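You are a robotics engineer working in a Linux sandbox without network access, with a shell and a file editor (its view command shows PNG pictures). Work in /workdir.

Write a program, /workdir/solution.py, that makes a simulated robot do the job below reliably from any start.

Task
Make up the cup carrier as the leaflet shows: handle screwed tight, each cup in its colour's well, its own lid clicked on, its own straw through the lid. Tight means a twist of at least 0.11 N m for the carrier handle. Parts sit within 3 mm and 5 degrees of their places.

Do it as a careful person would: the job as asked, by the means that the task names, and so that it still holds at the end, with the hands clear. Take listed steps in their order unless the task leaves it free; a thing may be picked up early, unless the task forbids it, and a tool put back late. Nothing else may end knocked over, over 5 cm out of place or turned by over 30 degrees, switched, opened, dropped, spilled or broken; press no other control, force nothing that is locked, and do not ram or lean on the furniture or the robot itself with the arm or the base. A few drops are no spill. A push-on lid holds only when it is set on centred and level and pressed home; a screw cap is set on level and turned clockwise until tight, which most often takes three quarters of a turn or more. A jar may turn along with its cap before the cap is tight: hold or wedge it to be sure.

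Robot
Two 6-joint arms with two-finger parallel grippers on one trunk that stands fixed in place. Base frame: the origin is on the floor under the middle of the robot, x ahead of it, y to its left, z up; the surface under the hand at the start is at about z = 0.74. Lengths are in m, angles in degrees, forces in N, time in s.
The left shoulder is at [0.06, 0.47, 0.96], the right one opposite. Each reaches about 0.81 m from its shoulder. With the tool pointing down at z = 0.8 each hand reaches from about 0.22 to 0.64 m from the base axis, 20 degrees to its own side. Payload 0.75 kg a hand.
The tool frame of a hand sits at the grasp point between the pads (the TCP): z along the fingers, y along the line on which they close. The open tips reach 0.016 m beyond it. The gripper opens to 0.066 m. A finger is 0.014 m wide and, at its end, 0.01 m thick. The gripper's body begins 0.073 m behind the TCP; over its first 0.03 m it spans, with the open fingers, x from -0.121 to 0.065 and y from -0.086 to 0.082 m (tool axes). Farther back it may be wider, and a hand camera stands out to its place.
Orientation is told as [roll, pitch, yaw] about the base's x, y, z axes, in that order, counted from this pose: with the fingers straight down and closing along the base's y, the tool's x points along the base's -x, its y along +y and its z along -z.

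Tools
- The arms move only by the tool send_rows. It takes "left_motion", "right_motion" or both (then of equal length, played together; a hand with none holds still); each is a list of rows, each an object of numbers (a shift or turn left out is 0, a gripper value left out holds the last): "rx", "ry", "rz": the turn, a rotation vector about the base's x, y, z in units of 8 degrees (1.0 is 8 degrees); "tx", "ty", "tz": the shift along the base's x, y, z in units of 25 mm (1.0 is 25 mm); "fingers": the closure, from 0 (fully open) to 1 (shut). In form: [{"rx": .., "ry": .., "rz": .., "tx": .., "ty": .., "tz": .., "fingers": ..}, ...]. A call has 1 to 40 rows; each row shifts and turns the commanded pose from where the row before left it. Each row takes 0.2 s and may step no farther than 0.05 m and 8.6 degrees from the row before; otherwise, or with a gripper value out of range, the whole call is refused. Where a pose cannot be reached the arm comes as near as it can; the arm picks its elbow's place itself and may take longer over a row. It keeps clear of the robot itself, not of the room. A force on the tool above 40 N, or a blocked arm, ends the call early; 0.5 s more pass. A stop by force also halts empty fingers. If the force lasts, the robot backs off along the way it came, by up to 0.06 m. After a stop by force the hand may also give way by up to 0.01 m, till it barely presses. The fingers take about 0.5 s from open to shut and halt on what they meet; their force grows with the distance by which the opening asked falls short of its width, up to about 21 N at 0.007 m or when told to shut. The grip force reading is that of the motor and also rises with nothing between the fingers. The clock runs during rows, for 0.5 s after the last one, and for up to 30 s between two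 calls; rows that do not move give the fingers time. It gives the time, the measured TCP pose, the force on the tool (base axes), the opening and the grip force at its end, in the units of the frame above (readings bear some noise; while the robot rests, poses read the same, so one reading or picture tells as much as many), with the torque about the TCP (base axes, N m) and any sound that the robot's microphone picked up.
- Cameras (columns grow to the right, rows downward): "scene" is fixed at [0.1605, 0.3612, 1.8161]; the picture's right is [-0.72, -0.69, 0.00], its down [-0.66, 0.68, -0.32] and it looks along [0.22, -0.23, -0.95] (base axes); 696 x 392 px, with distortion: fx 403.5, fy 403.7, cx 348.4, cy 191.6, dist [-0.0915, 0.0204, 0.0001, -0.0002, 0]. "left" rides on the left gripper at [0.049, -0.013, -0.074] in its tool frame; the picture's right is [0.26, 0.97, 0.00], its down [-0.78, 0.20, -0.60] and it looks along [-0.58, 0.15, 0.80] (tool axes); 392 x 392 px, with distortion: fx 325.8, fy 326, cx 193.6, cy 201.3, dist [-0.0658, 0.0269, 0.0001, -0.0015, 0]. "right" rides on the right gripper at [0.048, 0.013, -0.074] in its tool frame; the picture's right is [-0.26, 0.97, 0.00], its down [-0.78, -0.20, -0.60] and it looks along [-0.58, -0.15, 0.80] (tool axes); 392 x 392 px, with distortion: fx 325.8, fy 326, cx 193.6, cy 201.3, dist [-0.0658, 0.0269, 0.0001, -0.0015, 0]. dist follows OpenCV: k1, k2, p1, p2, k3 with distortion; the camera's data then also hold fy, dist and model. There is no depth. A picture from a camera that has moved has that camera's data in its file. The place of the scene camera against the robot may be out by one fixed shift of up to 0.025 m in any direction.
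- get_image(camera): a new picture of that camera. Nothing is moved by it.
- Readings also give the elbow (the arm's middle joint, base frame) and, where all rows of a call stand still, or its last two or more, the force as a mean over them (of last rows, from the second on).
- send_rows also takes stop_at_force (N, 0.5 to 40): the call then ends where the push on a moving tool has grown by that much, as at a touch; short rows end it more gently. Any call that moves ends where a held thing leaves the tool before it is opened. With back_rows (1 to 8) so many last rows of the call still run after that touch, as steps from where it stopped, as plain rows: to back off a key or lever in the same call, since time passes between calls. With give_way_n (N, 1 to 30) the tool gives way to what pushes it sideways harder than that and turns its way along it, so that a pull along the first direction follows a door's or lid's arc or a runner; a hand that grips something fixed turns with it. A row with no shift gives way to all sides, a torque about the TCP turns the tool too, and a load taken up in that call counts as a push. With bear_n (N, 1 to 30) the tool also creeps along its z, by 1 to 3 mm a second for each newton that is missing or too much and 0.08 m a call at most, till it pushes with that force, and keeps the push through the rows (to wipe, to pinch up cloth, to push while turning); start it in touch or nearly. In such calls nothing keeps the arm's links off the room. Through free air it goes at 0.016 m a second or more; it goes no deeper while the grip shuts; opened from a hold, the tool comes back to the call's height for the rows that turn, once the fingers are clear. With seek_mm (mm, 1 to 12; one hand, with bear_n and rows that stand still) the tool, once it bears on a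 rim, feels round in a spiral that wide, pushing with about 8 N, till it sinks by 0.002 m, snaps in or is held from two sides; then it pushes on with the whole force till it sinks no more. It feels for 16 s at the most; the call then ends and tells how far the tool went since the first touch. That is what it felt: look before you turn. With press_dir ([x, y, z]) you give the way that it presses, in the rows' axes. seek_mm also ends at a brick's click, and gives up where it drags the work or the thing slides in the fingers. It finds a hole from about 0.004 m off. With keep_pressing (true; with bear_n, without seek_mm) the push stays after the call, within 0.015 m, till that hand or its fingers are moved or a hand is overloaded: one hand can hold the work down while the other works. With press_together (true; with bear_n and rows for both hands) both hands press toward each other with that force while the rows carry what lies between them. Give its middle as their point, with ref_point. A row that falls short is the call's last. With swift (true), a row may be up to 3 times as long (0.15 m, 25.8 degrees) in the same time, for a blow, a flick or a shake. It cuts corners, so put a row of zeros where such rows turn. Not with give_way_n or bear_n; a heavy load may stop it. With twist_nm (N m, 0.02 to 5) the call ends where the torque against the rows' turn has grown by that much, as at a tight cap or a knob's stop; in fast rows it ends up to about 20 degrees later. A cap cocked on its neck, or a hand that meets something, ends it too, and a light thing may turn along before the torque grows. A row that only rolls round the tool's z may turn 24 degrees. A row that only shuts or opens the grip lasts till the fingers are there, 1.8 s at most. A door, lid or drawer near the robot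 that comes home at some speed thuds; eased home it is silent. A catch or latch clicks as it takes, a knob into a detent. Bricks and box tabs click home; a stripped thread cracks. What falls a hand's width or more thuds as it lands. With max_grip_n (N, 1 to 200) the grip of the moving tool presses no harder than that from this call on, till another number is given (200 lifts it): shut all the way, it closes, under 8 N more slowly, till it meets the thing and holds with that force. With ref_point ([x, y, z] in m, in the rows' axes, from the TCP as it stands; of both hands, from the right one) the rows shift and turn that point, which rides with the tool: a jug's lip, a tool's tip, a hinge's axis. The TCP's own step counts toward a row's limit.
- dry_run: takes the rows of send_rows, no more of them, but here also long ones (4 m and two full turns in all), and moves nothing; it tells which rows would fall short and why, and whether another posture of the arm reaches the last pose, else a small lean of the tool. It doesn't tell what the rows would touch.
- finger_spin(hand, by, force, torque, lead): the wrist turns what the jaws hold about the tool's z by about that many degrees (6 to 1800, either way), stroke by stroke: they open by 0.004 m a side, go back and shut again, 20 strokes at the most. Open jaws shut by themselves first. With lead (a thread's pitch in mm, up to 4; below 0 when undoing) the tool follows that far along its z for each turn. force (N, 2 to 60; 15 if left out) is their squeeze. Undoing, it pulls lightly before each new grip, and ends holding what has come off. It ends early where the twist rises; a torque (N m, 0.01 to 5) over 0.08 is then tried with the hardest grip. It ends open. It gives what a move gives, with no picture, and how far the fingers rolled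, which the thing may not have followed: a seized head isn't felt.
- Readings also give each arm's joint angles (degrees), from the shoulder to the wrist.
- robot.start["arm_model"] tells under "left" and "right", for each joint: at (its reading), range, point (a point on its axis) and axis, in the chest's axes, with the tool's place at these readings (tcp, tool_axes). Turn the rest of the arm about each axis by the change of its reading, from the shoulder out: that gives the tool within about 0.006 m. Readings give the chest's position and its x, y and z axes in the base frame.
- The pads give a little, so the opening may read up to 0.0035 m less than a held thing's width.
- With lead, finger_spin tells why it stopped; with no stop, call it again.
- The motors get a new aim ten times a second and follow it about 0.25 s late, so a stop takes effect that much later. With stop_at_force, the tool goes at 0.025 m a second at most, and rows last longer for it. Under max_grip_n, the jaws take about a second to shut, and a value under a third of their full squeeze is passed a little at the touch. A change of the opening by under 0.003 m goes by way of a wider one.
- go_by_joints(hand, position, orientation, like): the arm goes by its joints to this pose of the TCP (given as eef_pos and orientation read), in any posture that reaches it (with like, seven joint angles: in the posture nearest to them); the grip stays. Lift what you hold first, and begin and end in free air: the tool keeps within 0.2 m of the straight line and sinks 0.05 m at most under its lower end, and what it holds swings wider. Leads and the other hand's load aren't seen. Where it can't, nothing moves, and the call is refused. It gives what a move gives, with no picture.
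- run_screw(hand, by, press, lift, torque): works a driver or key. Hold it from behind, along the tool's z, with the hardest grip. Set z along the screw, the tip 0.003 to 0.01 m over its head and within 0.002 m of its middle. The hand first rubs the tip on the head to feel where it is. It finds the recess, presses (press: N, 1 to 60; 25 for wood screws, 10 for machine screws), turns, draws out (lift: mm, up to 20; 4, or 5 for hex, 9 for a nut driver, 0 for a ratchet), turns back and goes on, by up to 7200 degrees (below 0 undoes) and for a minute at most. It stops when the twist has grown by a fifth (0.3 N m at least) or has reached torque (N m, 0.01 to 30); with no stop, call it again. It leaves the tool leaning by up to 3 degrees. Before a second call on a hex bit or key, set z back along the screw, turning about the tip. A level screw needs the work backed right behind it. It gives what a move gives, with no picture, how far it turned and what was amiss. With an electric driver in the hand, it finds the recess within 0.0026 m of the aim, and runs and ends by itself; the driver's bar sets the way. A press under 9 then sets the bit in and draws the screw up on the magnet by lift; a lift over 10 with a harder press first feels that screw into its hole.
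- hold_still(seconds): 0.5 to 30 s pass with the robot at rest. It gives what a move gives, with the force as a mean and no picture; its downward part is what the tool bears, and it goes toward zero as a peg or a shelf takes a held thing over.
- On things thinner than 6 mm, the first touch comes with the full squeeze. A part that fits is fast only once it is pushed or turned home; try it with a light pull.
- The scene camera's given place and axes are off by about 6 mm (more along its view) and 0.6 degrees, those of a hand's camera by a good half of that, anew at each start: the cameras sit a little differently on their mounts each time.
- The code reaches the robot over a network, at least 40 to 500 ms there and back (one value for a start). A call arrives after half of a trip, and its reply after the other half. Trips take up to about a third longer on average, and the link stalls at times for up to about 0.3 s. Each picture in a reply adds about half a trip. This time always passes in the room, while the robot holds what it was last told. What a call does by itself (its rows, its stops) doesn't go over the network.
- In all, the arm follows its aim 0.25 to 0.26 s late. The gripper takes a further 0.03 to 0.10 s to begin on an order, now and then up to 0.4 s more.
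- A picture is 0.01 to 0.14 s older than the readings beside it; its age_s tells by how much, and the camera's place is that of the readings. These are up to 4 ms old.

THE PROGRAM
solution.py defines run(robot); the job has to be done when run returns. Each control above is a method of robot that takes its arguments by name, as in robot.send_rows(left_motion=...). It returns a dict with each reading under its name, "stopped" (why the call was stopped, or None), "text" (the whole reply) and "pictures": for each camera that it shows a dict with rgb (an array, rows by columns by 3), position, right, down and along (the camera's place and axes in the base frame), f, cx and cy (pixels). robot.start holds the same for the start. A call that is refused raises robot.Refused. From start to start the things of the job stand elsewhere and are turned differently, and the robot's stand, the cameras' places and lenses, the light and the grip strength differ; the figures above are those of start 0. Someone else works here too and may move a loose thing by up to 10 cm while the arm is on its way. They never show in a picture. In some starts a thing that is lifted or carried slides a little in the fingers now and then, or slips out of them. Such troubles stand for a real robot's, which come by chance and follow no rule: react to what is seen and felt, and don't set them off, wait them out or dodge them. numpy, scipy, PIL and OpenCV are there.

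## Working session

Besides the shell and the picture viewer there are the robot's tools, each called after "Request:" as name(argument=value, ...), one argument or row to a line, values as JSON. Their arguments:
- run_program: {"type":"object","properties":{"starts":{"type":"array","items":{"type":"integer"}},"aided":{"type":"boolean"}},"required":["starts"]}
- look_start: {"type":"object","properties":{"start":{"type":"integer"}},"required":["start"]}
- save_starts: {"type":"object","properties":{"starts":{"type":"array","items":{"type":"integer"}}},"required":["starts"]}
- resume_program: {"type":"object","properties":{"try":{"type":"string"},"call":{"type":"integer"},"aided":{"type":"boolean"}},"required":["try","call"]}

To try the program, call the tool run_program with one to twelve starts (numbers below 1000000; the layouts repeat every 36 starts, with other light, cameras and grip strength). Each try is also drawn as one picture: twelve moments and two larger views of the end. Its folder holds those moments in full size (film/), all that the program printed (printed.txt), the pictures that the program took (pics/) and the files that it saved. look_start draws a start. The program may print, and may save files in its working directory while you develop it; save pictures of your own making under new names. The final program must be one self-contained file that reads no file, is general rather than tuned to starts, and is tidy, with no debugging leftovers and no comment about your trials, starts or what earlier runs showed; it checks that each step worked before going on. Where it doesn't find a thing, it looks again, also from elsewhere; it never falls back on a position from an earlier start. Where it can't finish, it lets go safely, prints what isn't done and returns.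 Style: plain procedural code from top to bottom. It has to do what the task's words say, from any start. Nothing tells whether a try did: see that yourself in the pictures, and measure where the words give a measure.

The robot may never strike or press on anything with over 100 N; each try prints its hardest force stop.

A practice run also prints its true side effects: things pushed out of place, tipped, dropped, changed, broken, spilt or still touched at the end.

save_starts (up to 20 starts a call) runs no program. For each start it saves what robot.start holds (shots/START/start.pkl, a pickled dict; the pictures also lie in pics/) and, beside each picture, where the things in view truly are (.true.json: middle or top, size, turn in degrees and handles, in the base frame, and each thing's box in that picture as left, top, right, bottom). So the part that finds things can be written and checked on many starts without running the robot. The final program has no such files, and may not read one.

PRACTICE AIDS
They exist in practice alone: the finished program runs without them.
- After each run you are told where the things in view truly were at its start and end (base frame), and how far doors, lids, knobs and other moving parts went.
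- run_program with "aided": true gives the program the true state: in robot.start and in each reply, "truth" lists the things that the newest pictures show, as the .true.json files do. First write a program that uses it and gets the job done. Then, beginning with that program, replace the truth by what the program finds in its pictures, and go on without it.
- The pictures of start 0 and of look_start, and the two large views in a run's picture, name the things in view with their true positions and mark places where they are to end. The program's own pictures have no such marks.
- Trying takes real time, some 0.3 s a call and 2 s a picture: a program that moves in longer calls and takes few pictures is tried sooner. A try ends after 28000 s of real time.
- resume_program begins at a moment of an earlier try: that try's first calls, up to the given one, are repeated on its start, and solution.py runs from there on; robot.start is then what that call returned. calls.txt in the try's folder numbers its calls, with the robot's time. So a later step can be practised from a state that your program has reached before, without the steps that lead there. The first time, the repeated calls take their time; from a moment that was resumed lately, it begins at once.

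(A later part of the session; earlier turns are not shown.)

Request:
run_program(
  starts=[74,85,57,70,1001,1002,1003,1014],
  aided=true,
)

```text
start 74: the program ran to its end; ended at 1739 s after 601 calls; force stops 0; side effects: none; picture: runs/029_start74/film.png
truly, at the start (base frame, m): cup carrier middle [0.468, 0.041, 0.763], turned -98.0 degrees; juice cup middle [0.676, 0.476, 0.799], turned 146.0 degrees; cup straw middle [0.535, -0.23, 0.835], turned -90.0 degrees; juice cup middle [0.552, 0.362, 0.807], turned -176.0 degrees; cup straw middle [0.625, -0.165, 0.835], turned -90.0 degrees; juice cup middle [0.773, 0.365, 0.763], turned 100.0 degrees; cup straw middle [0.535, -0.16, 0.835], turned -90.0 degrees; carrier handle middle [0.582, -0.383, 0.84], turned -26.0 degrees; cup lid middle [0.526, 0.272, 0.759], turned 44.0 degrees; cup lid middle [0.471, -0.183, 0.759], turned 77.0 degrees; cup lid middle [0.362, -0.174, 0.759], turned -120.0 degrees; cup board middle [0.53, 0.316, 0.744], turned -87.0 degrees
truly, at the end (base frame, m): cup carrier middle [0.476, 0.049, 0.763], turned 68.0 degrees; juice cup middle [0.486, -0.013, 0.813], turned -176.0 degrees; cup straw middle [0.486, -0.012, 0.846], turned -119.0 degrees; juice cup middle [0.525, 0.086, 0.813], turned 77.0 degrees; cup straw middle [0.524, 0.086, 0.845], turned -159.0 degrees; juice cup middle [0.418, 0.071, 0.813], turned 61.0 degrees; cup straw middle [0.417, 0.07, 0.846], turned -159.0 degrees; carrier handle middle [0.476, 0.049, 0.854], turned -91.0 degrees; cup lid middle [0.486, -0.013, 0.876], turned -163.0 degrees; cup lid middle [0.525, 0.086, 0.876], turned 18.0 degrees; cup lid middle [0.418, 0.071, 0.876], turned 6.0 degrees
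Setback: the left arm was stopped: stopped in row 7 (left hand): the held thing left the tool; the commanded pose is now the measured one
The carrier is made up.

start 85: the program ran to its end; ended at 1609 s after 539 calls; force stops 0; side effects: none; picture: runs/029_start85/film.png
truly, at the start (base frame, m): cup carrier middle [0.435, 0.086, 0.763], turned -94.0 degrees; juice cup middle [0.522, 0.276, 0.807], turned 1.0 degrees; cup straw middle [0.491, -0.177, 0.835], turned -91.0 degrees; juice cup middle [0.431, 0.523, 0.763], turned -154.0 degrees; cup straw middle [0.582, -0.113, 0.835], turned -91.0 degrees; juice cup middle [0.768, 0.337, 0.799], turned 128.0 degrees; cup straw middle [0.492, -0.107, 0.835], turned -91.0 degrees; carrier handle middle [0.577, -0.291, 0.848], turned -171.0 degrees; cup lid middle [0.338, 0.332, 0.759], turned -13.0 degrees; cup lid middle [0.548, -0.209, 0.759], turned 120.0 degrees; cup lid middle [0.414, -0.226, 0.759], turned 69.0 degrees; lid board middle [0.481, -0.182, 0.764], turned -91.0 degrees; cup board middle [0.482, 0.344, 0.744], turned -88.0 degrees
truly, at the end (base frame, m): cup carrier middle [0.438, 0.091, 0.763], turned -66.0 degrees; juice cup middle [0.387, 0.127, 0.813], turned -11.0 degrees; cup straw middle [0.387, 0.127, 0.846], turned -154.0 degrees; juice cup middle [0.433, 0.029, 0.813], turned -125.0 degrees; cup straw middle [0.431, 0.029, 0.846], turned -74.0 degrees; juice cup middle [0.495, 0.116, 0.813], turned -69.0 degrees; cup straw middle [0.495, 0.117, 0.846], turned 81.0 degrees; carrier handle middle [0.438, 0.091, 0.854], turned -160.0 degrees; cup lid middle [0.387, 0.127, 0.876], turned -119.0 degrees; cup lid middle [0.433, 0.029, 0.876], turned -102.0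 degrees; cup lid middle [0.495, 0.116, 0.876], turned -43.0 degrees; cup board middle [0.482, 0.344, 0.744], turned -88.0 degrees
The carrier is made up.

start 57: the program ran to its end; ended at 1586 s after 665 calls; force stops 0; side effects: none; picture: runs/029_start57/film.png
truly, at the start (base frame, m): cup carrier middle [0.506, -0.034, 0.763], turned -94.0 degrees; juice cup middle [0.627, 0.332, 0.807], turned 172.0 degrees; cup straw middle [0.485, -0.28, 0.835], turned -90.0 degrees; juice cup middle [0.44, 0.162, 0.807], turned -84.0 degrees; cup straw middle [0.575, -0.215, 0.835], turned -90.0 degrees; juice cup middle [0.613, 0.254, 0.807], turned -180.0 degrees; cup straw middle [0.485, -0.21, 0.835], turned -90.0 degrees; carrier handle middle [0.507, -0.349, 0.848], turned 104.0 degrees; cup lid middle [0.382, 0.34, 0.759], turned -145.0 degrees; cup lid middle [0.422, -0.201, 0.759], turned -159.0 degrees; cup lid middle [0.338, -0.418, 0.756], turned 8.0 degrees; lid board middle [0.475, -0.285, 0.764], turned -90.0 degrees; cup board middle [0.466, 0.241, 0.744], turned -97.0 degrees; carrier leaflet middle [0.765, 0.01, 0.873], turned -88.0 degrees
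truly, at the end (base frame, m): cup carrier middle [0.508, -0.034, 0.763], turned 158.0 degrees; juice cup middle [0.569, -0.025, 0.813], turned 43.0 degrees; cup straw middle [0.569, -0.025, 0.845], turned 28.0 degrees; juice cup middle [0.469, 0.015, 0.813], turned -42.0 degrees; cup straw middle [0.469, 0.016, 0.846], turned -175.0 degrees; juice cup middle [0.486, -0.092, 0.813], turned -104.0 degrees; cup straw middle [0.487, -0.092, 0.846], turned -91.0 degrees; carrier handle middle [0.508, -0.034, 0.854], turned 61.0 degrees; cup lid middle [0.569, -0.025, 0.876], turned -153.0 degrees; cup lid middle [0.469, 0.015, 0.876], turned 159.0 degrees; cup lid middle [0.486, -0.092, 0.876], turned -77.0 degrees; lid board middle [0.475, -0.285, 0.764], turned -90.0 degrees; scrap tray middle [0.535, 0.56, 0.755], turned -90.0 degrees
Setback: the green lid is not where it was
The carrier is made up.

start 70: the program ran to its end; ended at 1869 s after 680 calls; force stops 0; side effects: none; picture: runs/029_start70/film.png
truly, at the start (base frame, m): cup carrier middle [0.49, -0.01, 0.763], turned 73.0 degrees; juice cup middle [0.45, 0.225, 0.807], turned -11.0 degrees; cup straw middle [0.48, -0.268, 0.835], turned -92.0 degrees; juice cup middle [0.4, 0.425, 0.763], turned 7.0 degrees; cup straw middle [0.572, -0.206, 0.835], turned -92.0 degrees; juice cup middle [0.564, 0.249, 0.807], turned 93.0 degrees; cup straw middle [0.482, -0.198, 0.835], turned -92.0 degrees; carrier handle middle [0.569, -0.391, 0.848], turned -145.0 degrees; cup lid middle [0.331, 0.198, 0.759], turned -107.0 degrees; cup lid middle [0.489, -0.398, 0.758], turned 9.0 degrees; cup lid middle [0.312, -0.304, 0.759], turned 48.0 degrees; cup board middle [0.475, 0.245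, 0.744], turned -90.0 degrees
truly, at the end (base frame, m): cup carrier middle [0.503, 0.0, 0.763], turned 116.0 degrees; juice cup middle [0.555, -0.035, 0.813], turned -119.0 degrees; cup straw middle [0.554, -0.035, 0.845], turned 30.0 degrees; juice cup middle [0.507, 0.063, 0.813], turned -88.0 degrees; cup straw middle [0.508, 0.063, 0.846], turned -106.0 degrees; juice cup middle [0.446, -0.026, 0.813], turned 137.0 degrees; cup straw middle [0.446, -0.027, 0.845], turned -86.0 degrees; carrier handle middle [0.503, 0.0, 0.854], turned -57.0 degrees; cup lid middle [0.555, -0.035, 0.876], turned -176.0 degrees; cup lid middle [0.507, 0.063, 0.876], turned -51.0 degrees; cup lid middle [0.446, -0.026, 0.876], turned -169.0 degrees; lid board middle [0.469, -0.272, 0.764], turned -92.0 degrees; scrap tray middle [0.535, 0.561, 0.755], turned -90.0 degrees
The carrier is made up.

start 1001: the program ran to its end; ended at 2017 s after 638 calls; force stops 0; side effects: none; picture: runs/029_start1001/film.png
truly, at the start (base frame, m): cup carrier middle [0.497, 0.191, 0.763], turned -87.0 degrees; juice cup middle [0.456, 0.386, 0.807], turned 50.0 degrees; cup straw middle [0.485, -0.08, 0.835], turned -90.0 degrees; juice cup middle [0.544, 0.642, 0.779], turned -25.0 degrees; cup straw middle [0.575, -0.015, 0.835], turned -90.0 degrees; juice cup middle [0.487, 0.505, 0.807], turned -177.0 degrees; cup straw middle [0.485, -0.01, 0.835], turned -90.0 degrees; carrier handle middle [0.71, -0.073, 0.84], turned 76.0 degrees; cup lid middle [0.338, 0.386, 0.759], turned -151.0 degrees; cup lid middle [0.398, -0.005, 0.759], turned -73.0 degrees; cup lid middle [0.351, -0.151, 0.759], turned -149.0 degrees; lid board middle [0.475, -0.085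, 0.764], turned -90.0 degrees; cup board middle [0.478, 0.46, 0.744], turned -86.0 degrees
truly, at the end (base frame, m): cup carrier middle [0.501, 0.196, 0.763], turned 50.0 degrees; juice cup middle [0.491, 0.133, 0.813], turned 177.0 degrees; cup straw middle [0.492, 0.134, 0.846], turned -33.0 degrees; juice cup middle [0.561, 0.217, 0.813], turned 31.0 degrees; cup straw middle [0.604, 0.139, 0.744], turned 178.0 degrees; juice cup middle [0.454, 0.235, 0.813], turned -54.0 degrees; cup straw middle [0.454, 0.235, 0.845], turned -33.0 degrees; carrier handle middle [0.501, 0.196, 0.854], turned 71.0 degrees; cup lid middle [0.491, 0.133, 0.876], turned 47.0 degrees; cup lid middle [0.561, 0.217, 0.876], turned 147.0 degrees; cup lid middle [0.454, 0.235, 0.876], turned -78.0 degrees; cup board middle [0.478, 0.46, 0.744], turned -86.0 degrees
Setback: the handle is not where it was
Setback: the blue cup is not where it should be
Setback: the green lid is not where it was
Setback: the left arm was stopped: held thing left the tool (injected)
Setback: the left arm was stopped: held thing left the tool (injected)
Setback: no hand can take the green straw to its place
Setback: no hand can take the green straw to its place
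Setback: no hand can take the green straw to its place
Setback: no hand can take the green straw to its place
Setback: no hand can take the green straw to its place
Setback: no hand can take the green straw to its place
Setback: no hand can take the green straw to its place
Not done: green straw

start 1002: the program ran to its end; ended at 1750 s after 599 calls; force stops 0; side effects: none; picture: runs/029_start1002/film.png
truly, at the start (base frame, m): cup carrier middle [0.452, 0.073, 0.763], turned -77.0 degrees; juice cup middle [0.409, 0.384, 0.807], turned -38.0 degrees; cup straw middle [0.485, -0.18, 0.835], turned -90.0 degrees; juice cup middle [0.444, 0.31, 0.807], turned 94.0 degrees; cup straw middle [0.575, -0.115, 0.835], turned -90.0 degrees; juice cup middle [0.539, 0.448, 0.807], turned 90.0 degrees; cup straw middle [0.485, -0.11, 0.835], turned -90.0 degrees; carrier handle middle [0.409, -0.146, 0.848], turned -99.0 degrees; cup lid middle [0.445, 0.479, 0.756], turned -177.0 degrees; cup lid middle [0.312, -0.1, 0.759], turned -75.0 degrees; cup lid middle [0.42, -0.347, 0.751], turned -34.0 degrees
truly, at the end (base frame, m): cup carrier middle [0.456, 0.078, 0.763], turned 3.0 degrees; juice cup middle [0.403, 0.044, 0.813], turned -159.0 degrees; cup straw middle [0.485, -0.18, 0.835], turned -90.0 degrees; juice cup middle [0.511, 0.051, 0.813], turned -62.0 degrees; cup straw middle [0.575, -0.115, 0.835], turned -90.0 degrees; juice cup middle [0.451, 0.14, 0.813], turned -23.0 degrees; cup straw middle [0.485, -0.11, 0.835], turned -90.0 degrees; carrier handle middle [0.456, 0.078, 0.854], turned 95.0 degrees; cup lid middle [0.403, 0.044, 0.876], turned 13.0 degrees; cup lid middle [0.617, -0.012, 0.751], turned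 173.0 degrees; cup lid middle [0.451, 0.14, 0.876], turned -137.0 degrees; cup board middle [0.463, 0.345, 0.744], turned -83.0 degrees
Setback: the handle is not where it should be
Setback: the green cup is not where it was
Setback: the left arm was stopped: held thing left the tool (injected)
Setback: the left arm was stopped: held thing left the tool (injected)
Setback: no hand can take the green lid to its place
Setback: no hand can take the green lid to its place
Setback: no hand can take the green lid to its place
Setback: no hand can take the green lid to its place
Setback: no hand can take the green lid to its place
Setback: no hand can take the green lid to its place
Setback: no hand can take the green lid to its place
Setback: no hand can take the green lid to its place
Not done: green lid, red straw, green straw, blue straw

start 1003: the program ran to its end; ended at 1740 s after 644 calls; force stops 0; side effects: none; picture: runs/029_start1003/film.png
truly, at the start (base frame, m): cup carrier middle [0.431, 0.021, 0.763], turned -101.0 degrees; juice cup middle [0.376, 0.299, 0.807], turned -115.0 degrees; cup straw middle [0.435, -0.23, 0.835], turned -90.0 degrees; juice cup middle [0.433, 0.209, 0.807], turned -87.0 degrees; cup straw middle [0.525, -0.165, 0.835], turned -90.0 degrees; juice cup middle [0.459, 0.388, 0.807], turned -54.0 degrees; cup straw middle [0.435, -0.16, 0.835], turned -90.0 degrees; carrier handle middle [0.494, -0.347, 0.848], turned 79.0 degrees; cup lid middle [0.288, 0.306, 0.759], turned -10.0 degrees; cup lid middle [0.305, -0.383, 0.755], turned -11.0 degrees; cup lid middle [0.571, -0.312, 0.759], turned -94.0 degrees; lid board middle [0.425, -0.235, 0.764], turned -90.0 degrees; cup board middle [0.428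, 0.298, 0.744], turned -90.0 degrees
truly, at the end (base frame, m): cup carrier middle [0.434, 0.021, 0.763], turned -167.0 degrees; juice cup middle [0.48, 0.064, 0.813], turned -19.0 degrees; cup straw middle [0.48, 0.065, 0.845], turned 6.0 degrees; juice cup middle [0.374, 0.039, 0.813], turned -63.0 degrees; cup straw middle [0.374, 0.039, 0.845], turned 113.0 degrees; juice cup middle [0.449, -0.04, 0.813], turned -91.0 degrees; cup straw middle [0.449, -0.04, 0.846], turned -20.0 degrees; carrier handle middle [0.434, 0.021, 0.854], turned 21.0 degrees; cup lid middle [0.48, 0.064, 0.876], turned 25.0 degrees; cup lid middle [0.374, 0.039, 0.876], turned -28.0 degrees; cup lid middle [0.449, -0.04, 0.876], turned -10.0 degrees; scrap tray middle [0.485, 0.61, 0.755], turned -90.0 degrees; cup board middle [0.428, 0.298, 0.744], turned -90.0 degrees; lid board middle [0.425, -0.235, 0.764], turned -90.0 degrees
Setback: the red cup is not where it was
Setback: the left arm was stopped: held thing left the tool (injected)
Setback: the left arm was stopped: held thing left the tool (injected)
The carrier is made up.

start 1014: the program ran to its end; ended at 1905 s after 709 calls; force stops 0; side effects: none; picture: runs/029_start1014/film.png
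truly, at the start (base frame, m): cup carrier middle [0.491, -0.009, 0.763], turned -99.0 degrees; juice cup middle [0.588, 0.306, 0.807], turned 148.0 degrees; cup straw middle [0.485, -0.28, 0.835], turned -90.0 degrees; juice cup middle [0.536, 0.204, 0.807], turned 175.0 degrees; cup straw middle [0.575, -0.215, 0.835], turned -90.0 degrees; juice cup middle [0.476, 0.358, 0.807], turned -101.0 degrees; cup straw middle [0.485, -0.21, 0.835], turned -90.0 degrees; carrier handle middle [0.535, -0.463, 0.84], turned -176.0 degrees; cup lid middle [0.335, 0.275, 0.759], turned -109.0 degrees; cup lid middle [0.312, -0.201, 0.759], turned 10.0 degrees; cup lid middle [0.629, -0.281, 0.759], turned 168.0 degrees; cup board middle [0.482, 0.245, 0.744], turned -90.0 degrees; lid board middle [0.475, -0.285, 0.764], turned -90.0 degrees; carrier leaflet middle [0.765, -0.006, 0.873], turned -90.0 degrees
truly, at the end (base frame, m): cup carrier middle [0.498, -0.004, 0.763], turned -58.0 degrees; juice cup middle [0.442, 0.025, 0.813], turned 174.0 degrees; cup straw middle [0.485, -0.28, 0.835], turned -90.0 degrees; juice cup middle [0.5, -0.066, 0.813], turned -180.0 degrees; cup straw middle [0.575, -0.215, 0.835], turned -90.0 degrees; juice cup middle [0.55, 0.029, 0.813], turned 22.0 degrees; cup straw middle [0.485, -0.21, 0.835], turned -90.0 degrees; carrier handle middle [0.498, -0.004, 0.854], turned -49.0 degrees; cup lid middle [0.306, 0.13, 0.751], turned -110.0 degrees; cup lid middle [0.5, -0.066, 0.876], turned -21.0 degrees; cup lid middle [0.55, 0.029, 0.876], turned 27.0 degrees; scrap tray middle [0.535, 0.56, 0.755], turned -90.0 degrees; lid board middle [0.475, -0.285, 0.764], turned -90.0 degrees
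Setback: the right arm was stopped: held thing left the tool (injected)
Setback: the red lid is not where it was
Setback: the left arm was stopped: held thing left the tool (injected)
Setback: the left hand did not get hold of the red lid
Setback: the left hand did not get hold of the red lid
Setback: the left hand did not get hold of the red lid
Setback: the left hand did not get hold of the red lid
Setback: the left hand did not get hold of the red lid
Setback: the left hand did not get hold of the red lid
Setback: the left hand did not get hold of the red lid
Setback: the left hand did not get hold of the red lid
Not done: red lid, red straw, green straw, blue straw
```

```bash
cd /workdir; ls; wc -l src/*.py; tail -5 /tmp/top.log
```

```text
build.py
dev
exp
kin.py
mont.py
pics
runs
shots
solution.py
src
start0
sub.py
v
   361 src/a_base.py
   447 src/b_vision.py
   333 src/c_motion.py
   205 src/d_survey.py
   206 src/e_grasp.py
   349 src/f_skills.py
   149 src/g_job.py
  2050 total
1511 17 3.92
1517 17 3.68
1512 17 3.13
1513 17 3.87
1513 17 4.54
```

```bash
cd /workdir; python3 dev/pack.py; ls runs | tail -20; grep peak runs/029*/log.txt; df -h /workdir | tail -1; free -m
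```

```text
024_start20
024_start26
025_start20
025_start62
026_start47
026_start54
027_start50
027_start54
028_start38
028_start49
028_start55
028_start68
029_start1001
029_start1002
029_start1003
029_start1014
029_start57
029_start70
029_start74
029_start85
runs/029_start1001/log.txt:[639 2304s] peak MB 189 cpu 422.739734501
runs/029_start1002/log.txt:[600 2083s] peak MB 189 cpu 412.470355402
runs/029_start1003/log.txt:[645 2108s] peak MB 190 cpu 366.288832617
runs/029_start1014/log.txt:[710 2097s] peak MB 190 cpu 347.025613063
runs/029_start57/log.txt:[666 1940s] peak MB 190 cpu 336.838854243
runs/029_start70/log.txt:[681 2129s] peak MB 190 cpu 333.295100672
runs/029_start74/log.txt:[602 2021s] peak MB 186 cpu 338.110475166
runs/029_start85/log.txt:[540 1930s] peak MB 189 cpu 341.869417321
/dev/vda        252G  5.9G   76G   8% /
               total        used        free      shared  buff/cache   available
Mem:            3987         507        2385          13        1342        3479
Swap:              0           0           0
```

```bash
cd /workdir; cat src/a_base.py
```

```text
"""Make up the cup carrier: handle, cups, lids and straws, in the leaflet's order.

The joint readings are some degrees off, so one Kalman filter holds the errors of the arms and
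cameras together with the poses of all things, and is fed with outlines found in the pictures.
Grasps, views and paths are planned against that model.

Lengths are in m and angles in radians. Poses are 4 x 4 frames; a thing's frame lies at its foot,
with z along its axis. Small motions are 6-vectors: shift, then turn.
"""
import cv2
import numpy as np
from scipy.spatial.distance import cdist
from scipy.spatial.transform import Rotation

HANDS = ("left", "right")
OTHER = {"left": "right", "right": "left"}
COLOURS = ("red", "green", "blue")
PLAIN, RED, GREEN, BLUE, WOOD, DARK, RUBBER = range(7)
LABELS = {"red": RED, "green": GREEN, "blue": BLUE}
TABLE = 0.74
DEG = np.pi / 180
UP = np.array([0.0, 0.0, 1.0])

state = {}    # the robot, its last reply and the filter
arms = {}     # per hand: readings, command and the model of the joints' lag
things = {}   # per camera or thing: its parent, its pose on it and its shape
fixtures = {}  # things that are not tracked, but stand in the way
keep_out = {}  # spaces that the arms stay out of
chance = np.random.default_rng(1)


class Setback(Exception):
    """A step did not work out; the text says which."""


# ---------------------------------------------------------------- frames

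inverse = np.linalg.inv


def norm(vectors):
    return np.sqrt((vectors * vectors).sum(-1))


def unit(vectors):
    return vectors / (norm(vectors)[..., None] + 1e-12)


def frame(rotation, position):
    shape = np.broadcast_shapes(np.shape(rotation)[:-2], np.shape(position)[:-1])
    pose = np.zeros(shape + (4, 4))
    pose[..., :3, :3], pose[..., :3, 3], pose[..., 3, 3] = rotation, position, 1
    return pose


def shift(x=0.0, y=0.0, z=0.0):
    return frame(np.eye(3), np.stack(np.broadcast_arrays(x, y, z), -1))


def turn(axis, angle):
    pose = frame(np.eye(3), np.zeros(np.shape(angle) + (3,)))
    i, j = (axis + 1) % 3, (axis + 2) % 3
    pose[..., i, i] = pose[..., j, j] = np.cos(angle)
    pose[..., j, i], pose[..., i, j] = np.sin(angle), -np.sin(angle)
    return pose


def pointing(axis, position):
    """The frame at position whose z is turned onto axis by the shortest way."""
    half = unit(unit(axis) + [1e-6, 0, 1])
    rotation = (2 * half[..., :, None] * half[..., None, :] - np.eye(3)) * [-1, -1, 1]
    return frame(rotation, position)


def put(pose, points):
    return points @ np.swapaxes(pose[..., :3, :3], -1, -2) + pose[..., None, :3, 3]


def twist(motion):
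    return frame(Rotation.from_rotvec(motion[..., 3:]).as_matrix(), motion[..., :3])


def untwist(pose):
    return np.r_[pose[:3, 3], Rotation.from_matrix(pose[:3, :3]).as_rotvec()]


def adjoint(pose):
    """Carries a small motion from the axes of pose into those that pose is given in."""
    matrix = np.zeros((6, 6))
    matrix[:3, :3] = matrix[3:, 3:] = pose[:3, :3]
    matrix[:3, 3:] = np.cross(pose[:3, 3], pose[:3, :3], axis=0)
    return matrix


def spread(metres, degrees, about=np.eye(4)):
    """The covariance of a pose that may shift and turn this much along the axes of about."""
    root = adjoint(about) * np.r_[np.ones(3) * metres, np.ones(3) * degrees * DEG]
    return root @ root.T


# ---------------------------------------------------------------- arms

SHOULDER = {"left": np.array([0.06, 0.47, 0.96]), "right": np.array([0.06, -0.47, 0.96])}
LINKS = [shift(), shift(), shift(0.06, 0, 0.3), shift(), shift(0, 0, 0.3), shift()]
AXES = [2, 1, 1, 2, 1, 2]
WRIST_TO_TCP = 0.1997
LOWEST = np.array([-110, -80, 25, -168, -98, -168]) * DEG
HIGHEST = np.array([110, 66, 165, 168, 116, 168]) * DEG
OPEN = 0.066


def links(hand, q):
    """The frames of the six joints and of the TCP."""
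    frames = [shift(*SHOULDER[hand])]
    for k, (link, axis) in enumerate(zip(LINKS, AXES)):
        frames.append(frames[-1] @ link @ turn(axis, q[..., k]))
    return np.stack(frames[1:] + [frames[-1] @ shift(z=WRIST_TO_TCP)], -3)


def tool(hand, q):
    return links(hand, q)[..., 6, :, :]


def screws(frames):
    """The small motion, in base axes, that each joint gives the tool."""
    axes = frames[np.arange(6), :3, AXES]
    return np.c_[np.cross(frames[:6, :3, 3], axes), axes].T


def moments(frames):
    """Roughly the torque (N m) that the arm's own weight puts on each joint."""
    elbow, wrist, tcp = (frames[k, :3, 3] for k in (2, 4, 6))
    masses = [(2, 8, (frames[1, :3, 3] + elbow) / 2), (3, 9, (elbow + wrist) / 2), (6, 8, (wrist + tcp) / 2)]
    motions = screws(frames)
    return -sum((np.arange(6) < carried_by) * weight * (motions[2] + np.cross(point, UP) @ motions[3:])
                for carried_by, weight, point in masses)


def joints_for(hand, pose, bend):
    """The joint angles for a tool pose, with the wrist bent down (1) or up (-1); NaN out of reach."""
    wrist = pose[..., :3, 3] - WRIST_TO_TCP * pose[..., :3, 2] - SHOULDER[hand]
    upper, lower, kink = np.hypot(0.06, 0.3), 0.3, np.arctan2(0.06, 0.3)
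    cosine = (norm(wrist) ** 2 - upper ** 2 - lower ** 2) / (2 * upper * lower)
    elbow = np.arccos(np.where(np.abs(cosine) < 1, cosine, np.nan))
    waist = np.arctan2(wrist[..., 1], wrist[..., 0])
    shoulder = (np.arctan2(norm(wrist[..., :2]), wrist[..., 2])
                - np.arctan2(lower * np.sin(elbow), upper + lower * np.cos(elbow)))
    rest = turn(1, -shoulder - elbow) @ turn(2, -waist) @ pose
    return np.stack([waist, shoulder - kink, elbow + kink,
                     np.arctan2(bend * rest[..., 1, 2], bend * rest[..., 0, 2]),
                     bend * np.arccos(np.clip(rest[..., 2, 2], -1, 1)),
                     np.arctan2(bend * rest[..., 2, 1], -bend * rest[..., 2, 0])], -1)


def within_limits(hand, q):
    reading = q - state["x"][SLOTS[hand]][:6]
    return ((reading > LOWEST) & (reading < HIGHEST)).all(-1)


# ---------------------------------------------------------------- shapes

def round_part(label, profile, x=0.0, y=0.0, sides=64):
    """A convex part turned from a profile of (height, radius)."""
    angles = (np.arange(sides) + 0.5) * 2 * np.pi / sides
    points = np.array([[x + r * np.cos(a), y + r * np.sin(a), z] for z, r in profile for a in angles])
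    radius, low, high = max(r for _, r in profile), profile[0][0], profile[-1][0]
    return dict(label=label, points=points, centre=shift(x, y, (low + high) / 2),
                size=np.array([radius, radius, (high - low) / 2, radius]))


def box_part(label, length, width, height):
    half = np.array([length, width, height]) / 2
    corners = np.array([[x, y, z] for z in (0, 2) for x in (-1, 1) for y in (-1, 1)])
    return dict(label=label, points=corners * half, centre=shift(z=half[2]), size=np.r_[half, length + width])


def block(x, y, top):
    """A solid that fills the ranges x and y from the floor up to top."""
    return shift(np.mean(x), np.mean(y)), [box_part(DARK, np.ptp(x), np.ptp(y), top)]


BOARD = 0.008       # the thickness of the boards on the table
PLATE = 0.0135      # the carrier's thickness
WELL_TOP = 0.046
STUD_TOP = 0.028
CUP = 0.118
LID = 0.022
STRAW = 0.175
SOCKET = 0.048      # the height of the sockets in which the straws stand
KNOB = 0.18         # the height of the knob's middle on the handle
WELLS = {colour: 0.0625 * np.array([np.cos(angle * DEG), np.sin(angle * DEG)])
         for colour, angle in zip(COLOURS, (-150, -30, 90))}

# The corners of a finger in the tool's frame, when shut.
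FINGER = np.array([[x, y, 0.0157] for x in (-0.0012, 0.0088) for y in (0, 0.00175)]
                  + [[x, y, -0.04] for x in (-0.0204, 0.02) for y in (0.0052, 0.0258)])

SHAPES = {
    "open fingers": [dict(box_part(RUBBER, 0.001, 0.001, 0.001), points=(FINGER + [0, OPEN / 2, 0]) * [1, side, 1]) for side in (1, -1)],
    "carrier": [round_part(WOOD, [(0, 0.0957), (0.002, 0.097), (PLATE, 0.097)])]
    + [round_part(LABELS[c], [(PLATE, 0.029), (WELL_TOP, 0.029)], *WELLS[c]) for c in COLOURS],
    "handle": [round_part(WOOD, [(0.16, 0.0123), (0.165, 0.0162), (0.195, 0.0162), (0.2, 0.0123)], sides=8),
               round_part(DARK, [(0, 0.01), (0.02, 0.01)]),    # the foot mirrors its surroundings and shows no outline
               round_part(PLAIN, [(0.015, 0.005), (0.166, 0.005)])],
    "tray": [box_part(RED, 0.17, 0.14, 0.03)],
}
SOCKETS = {"red": (0.01, 0.005), "green": (0.1, 0.07), "blue": (0.01, 0.075), "handle": (0.1, -0.05)}
RACK = [round_part(PLAIN, [(0, radius), (SOCKET, radius)], *place) for radius, place in zip((0.007, 0.007, 0.007, 0.015), SOCKETS.values())]
for colour, label in LABELS.items():
    SHAPES[colour + " cup"] = [round_part(label, [(0, 0.0202), (0.113, 0.0245)]),
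                               round_part(label, [(0.113, 0.0252), (0.1155, 0.026), (CUP, 0.0252)])]
    SHAPES[colour + " lid"] = [round_part(label, [(0, 0.0289), (0.005, 0.0294), (0.011, 0.029)]),
                               round_part(label, [(0.011, 0.011), (LID, 0.011)])]
    SHAPES[colour + " straw"] = [round_part(label, [(0, 0.004), (STRAW, 0.004)], sides=32)]


def kind(name):
    return name.split()[-1]


def wobble(name, metres, degrees):
    """The covariance of a thing that may have moved about its middle.

    The carrier stays flat on the table, and the facets of the handle's knob may face any way.
    """
    if name == "carrier":
        return spread(np.array([metres, metres, 0.0003]), np.array([0.1, 0.1, degrees]))
    return spread(metres, np.array([degrees, degrees, 15 if name == "handle" else degrees]), SHAPES[name][0]["centre"])


def solids(placed):
    """Stacks the parts of {name: (pose, parts)}; each part counts as a box cut by a cylinder."""
    rows = [(name, index, pose @ part["centre"], part["size"], part["label"])
            for name, (pose, parts) in placed.items() for index, part in enumerate(parts)]
    names, indices, poses, sizes, labels = (np.array(column) for column in zip(*rows))
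    return dict(name=names, index=indices, into=inverse(poses), size=sizes, label=labels)


def distances(bodies, points):
    """The signed distance of each point (columns) from each solid (rows)."""
    into = bodies["into"].astype(np.float32)
    x, y, z = np.abs(into[:, :3, :3] @ points.T.astype(np.float32) + into[:, :3, 3:]).transpose(1, 0, 2)
    half_x, half_y, half_z, radius = bodies["size"].T[:, :, None].astype(np.float32)
    across = np.maximum(np.maximum(x - half_x, y - half_y), np.sqrt(x * x + y * y) - radius)
    along = z - half_z
    return np.sqrt(np.maximum(across, 0) ** 2 + np.maximum(along, 0) ** 2) + np.minimum(np.maximum(across, along), 0)


def ray_hits(bodies, eye, points, margin):
    """Where the rays from eye enter each solid: 1 at the point, infinite where they miss."""
    start = put(bodies["into"], eye[None])
    way = put(bodies["into"], points) - start + 1e-12
    size = bodies["size"][:, None] + margin
    reach = size[..., :3] * np.sign(way)
    a, b = (way[..., :2] ** 2).sum(-1), (way * start)[..., :2].sum(-1)
    square = b * b - a * ((start[..., :2] ** 2).sum(-1) - size[..., 3] ** 2)
    root = np.sqrt(np.maximum(square, 0))
    enter = np.maximum(((-reach - start) / way).max(-1), (-b - root) / a)
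    leave = np.minimum(((reach - start) / way).min(-1), (-b + root) / a)
    return np.where((square > 0) & (enter < leave) & (leave > 0), enter, np.inf)


# ---------------------------------------------------------------- the filter

CAMERAS = ("left camera", "right camera", "scene camera")
SLOTS = {hand: slice(18 * k, 18 * k + 18) for k, hand in enumerate(HANDS)}
SLOTS.update({name: slice(36 + 6 * k, 42 + 6 * k) for k, name in enumerate(CAMERAS + tuple(SHAPES))})
STATES = 36 + 6 * (len(CAMERAS) + len(SHAPES))

# An arm's true angles: its readings + a fixed offset + sag under its weight + slack that comes and goes.
OFFSET = np.array([2, 2, 2, 4, 4, 4]) * DEG
SAG = np.array([0.01, 0.1, 0.1, 0.5, 0.5, 0.01]) * DEG
SLACK = np.array([0.04, 0.04, 0.04, 0.08, 0.08, 0.08]) * DEG


def joint_error(hand, reading):
    offset, sag, slack = state["x"][SLOTS[hand]].reshape(3, 6)
    return offset + sag * moments(links(hand, reading)) + slack


def joints(hand):
    """The arm's true joint angles now."""
    return arms[hand]["reading"] + joint_error(hand, arms[hand]["reading"])


def readings():
    return {hand: arms[hand]["reading"] for hand in HANDS}


def locate(name, at=None):
    """The pose of a hand, camera or thing at the given readings, and its derivative by the filter's state."""
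    derivative = np.zeros((6, STATES))
    if name is None:
        return np.eye(4), derivative
    if name in HANDS:
        reading = (at or readings())[name]
        frames = links(name, reading + joint_error(name, reading))
        motions = screws(frames)
        derivative[:, SLOTS[name]] = np.c_[motions, motions * moments(frames), motions]
        return frames[6], derivative
    parent, derivative = locate(things[name]["parent"], at)
    pose = parent @ things[name]["base"] @ twist(state["x"][SLOTS[name]])
    derivative[:, SLOTS[name]] = adjoint(pose)
    return pose, derivative


def where(name):
    return locate(name)[0]


def attach(name, parent, pose, doubt):
    """From now on name, which is at pose within the covariance doubt, rides on parent."""
    things[name] = dict(parent=parent, base=inverse(where(parent)) @ pose)
    slot = SLOTS[name]
    state["x"][slot] = state["P"][slot] = state["P"][:, slot] = 0
    loosen(name, doubt)


def loosen(name, doubt):
    state["P"][SLOTS[name], SLOTS[name]] += doubt


def fade_slack(hand, moved):
    kept = 0.95 * np.exp(-moved / 0.7)
    slot = slice(SLOTS[hand].start + 12, SLOTS[hand].stop)
    state["x"][slot] *= kept
    state["P"][slot] *= kept
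    state["P"][:, slot] *= kept
    state["P"][slot, slot] += np.diag(SLACK ** 2) * (1 - kept ** 2)


def gain(covariance, derivative, noise):
    """The Kalman gain, and the covariance of the surprise."""
    expected = derivative @ covariance @ derivative.T + noise
    return np.linalg.solve(expected, derivative @ covariance).T, expected


def feed(derivative, surprise, noise):
    """Updates the filter with a measurement."""
    weights, expected = gain(state["P"], derivative, noise)
    state["x"] += weights @ surprise
    state["P"] -= weights @ expected @ weights.T
    for name in present():    # the state holds only small motions
        things[name]["base"] = things[name]["base"] @ twist(state["x"][SLOTS[name]])
        state["x"][SLOTS[name]] = 0


def align(name, pose, metres, degrees):
    """Tells the filter that a thing is at pose, within these doubts along the thing's axes."""
    now, derivative = locate(name)
    feed(adjoint(inverse(now)) @ derivative, untwist(inverse(now) @ pose), spread(metres, degrees))


def present():
    return [name for name in SHAPES if name in things]


def surroundings(skip=(), more=None):
    """All known things and fixtures, and any more that are given, as solids."""
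    placed = {name: (where(name), SHAPES[name]) for name in present()} | fixtures | (more or {})
    return solids({name: entry for name, entry in placed.items() if name not in skip})
```

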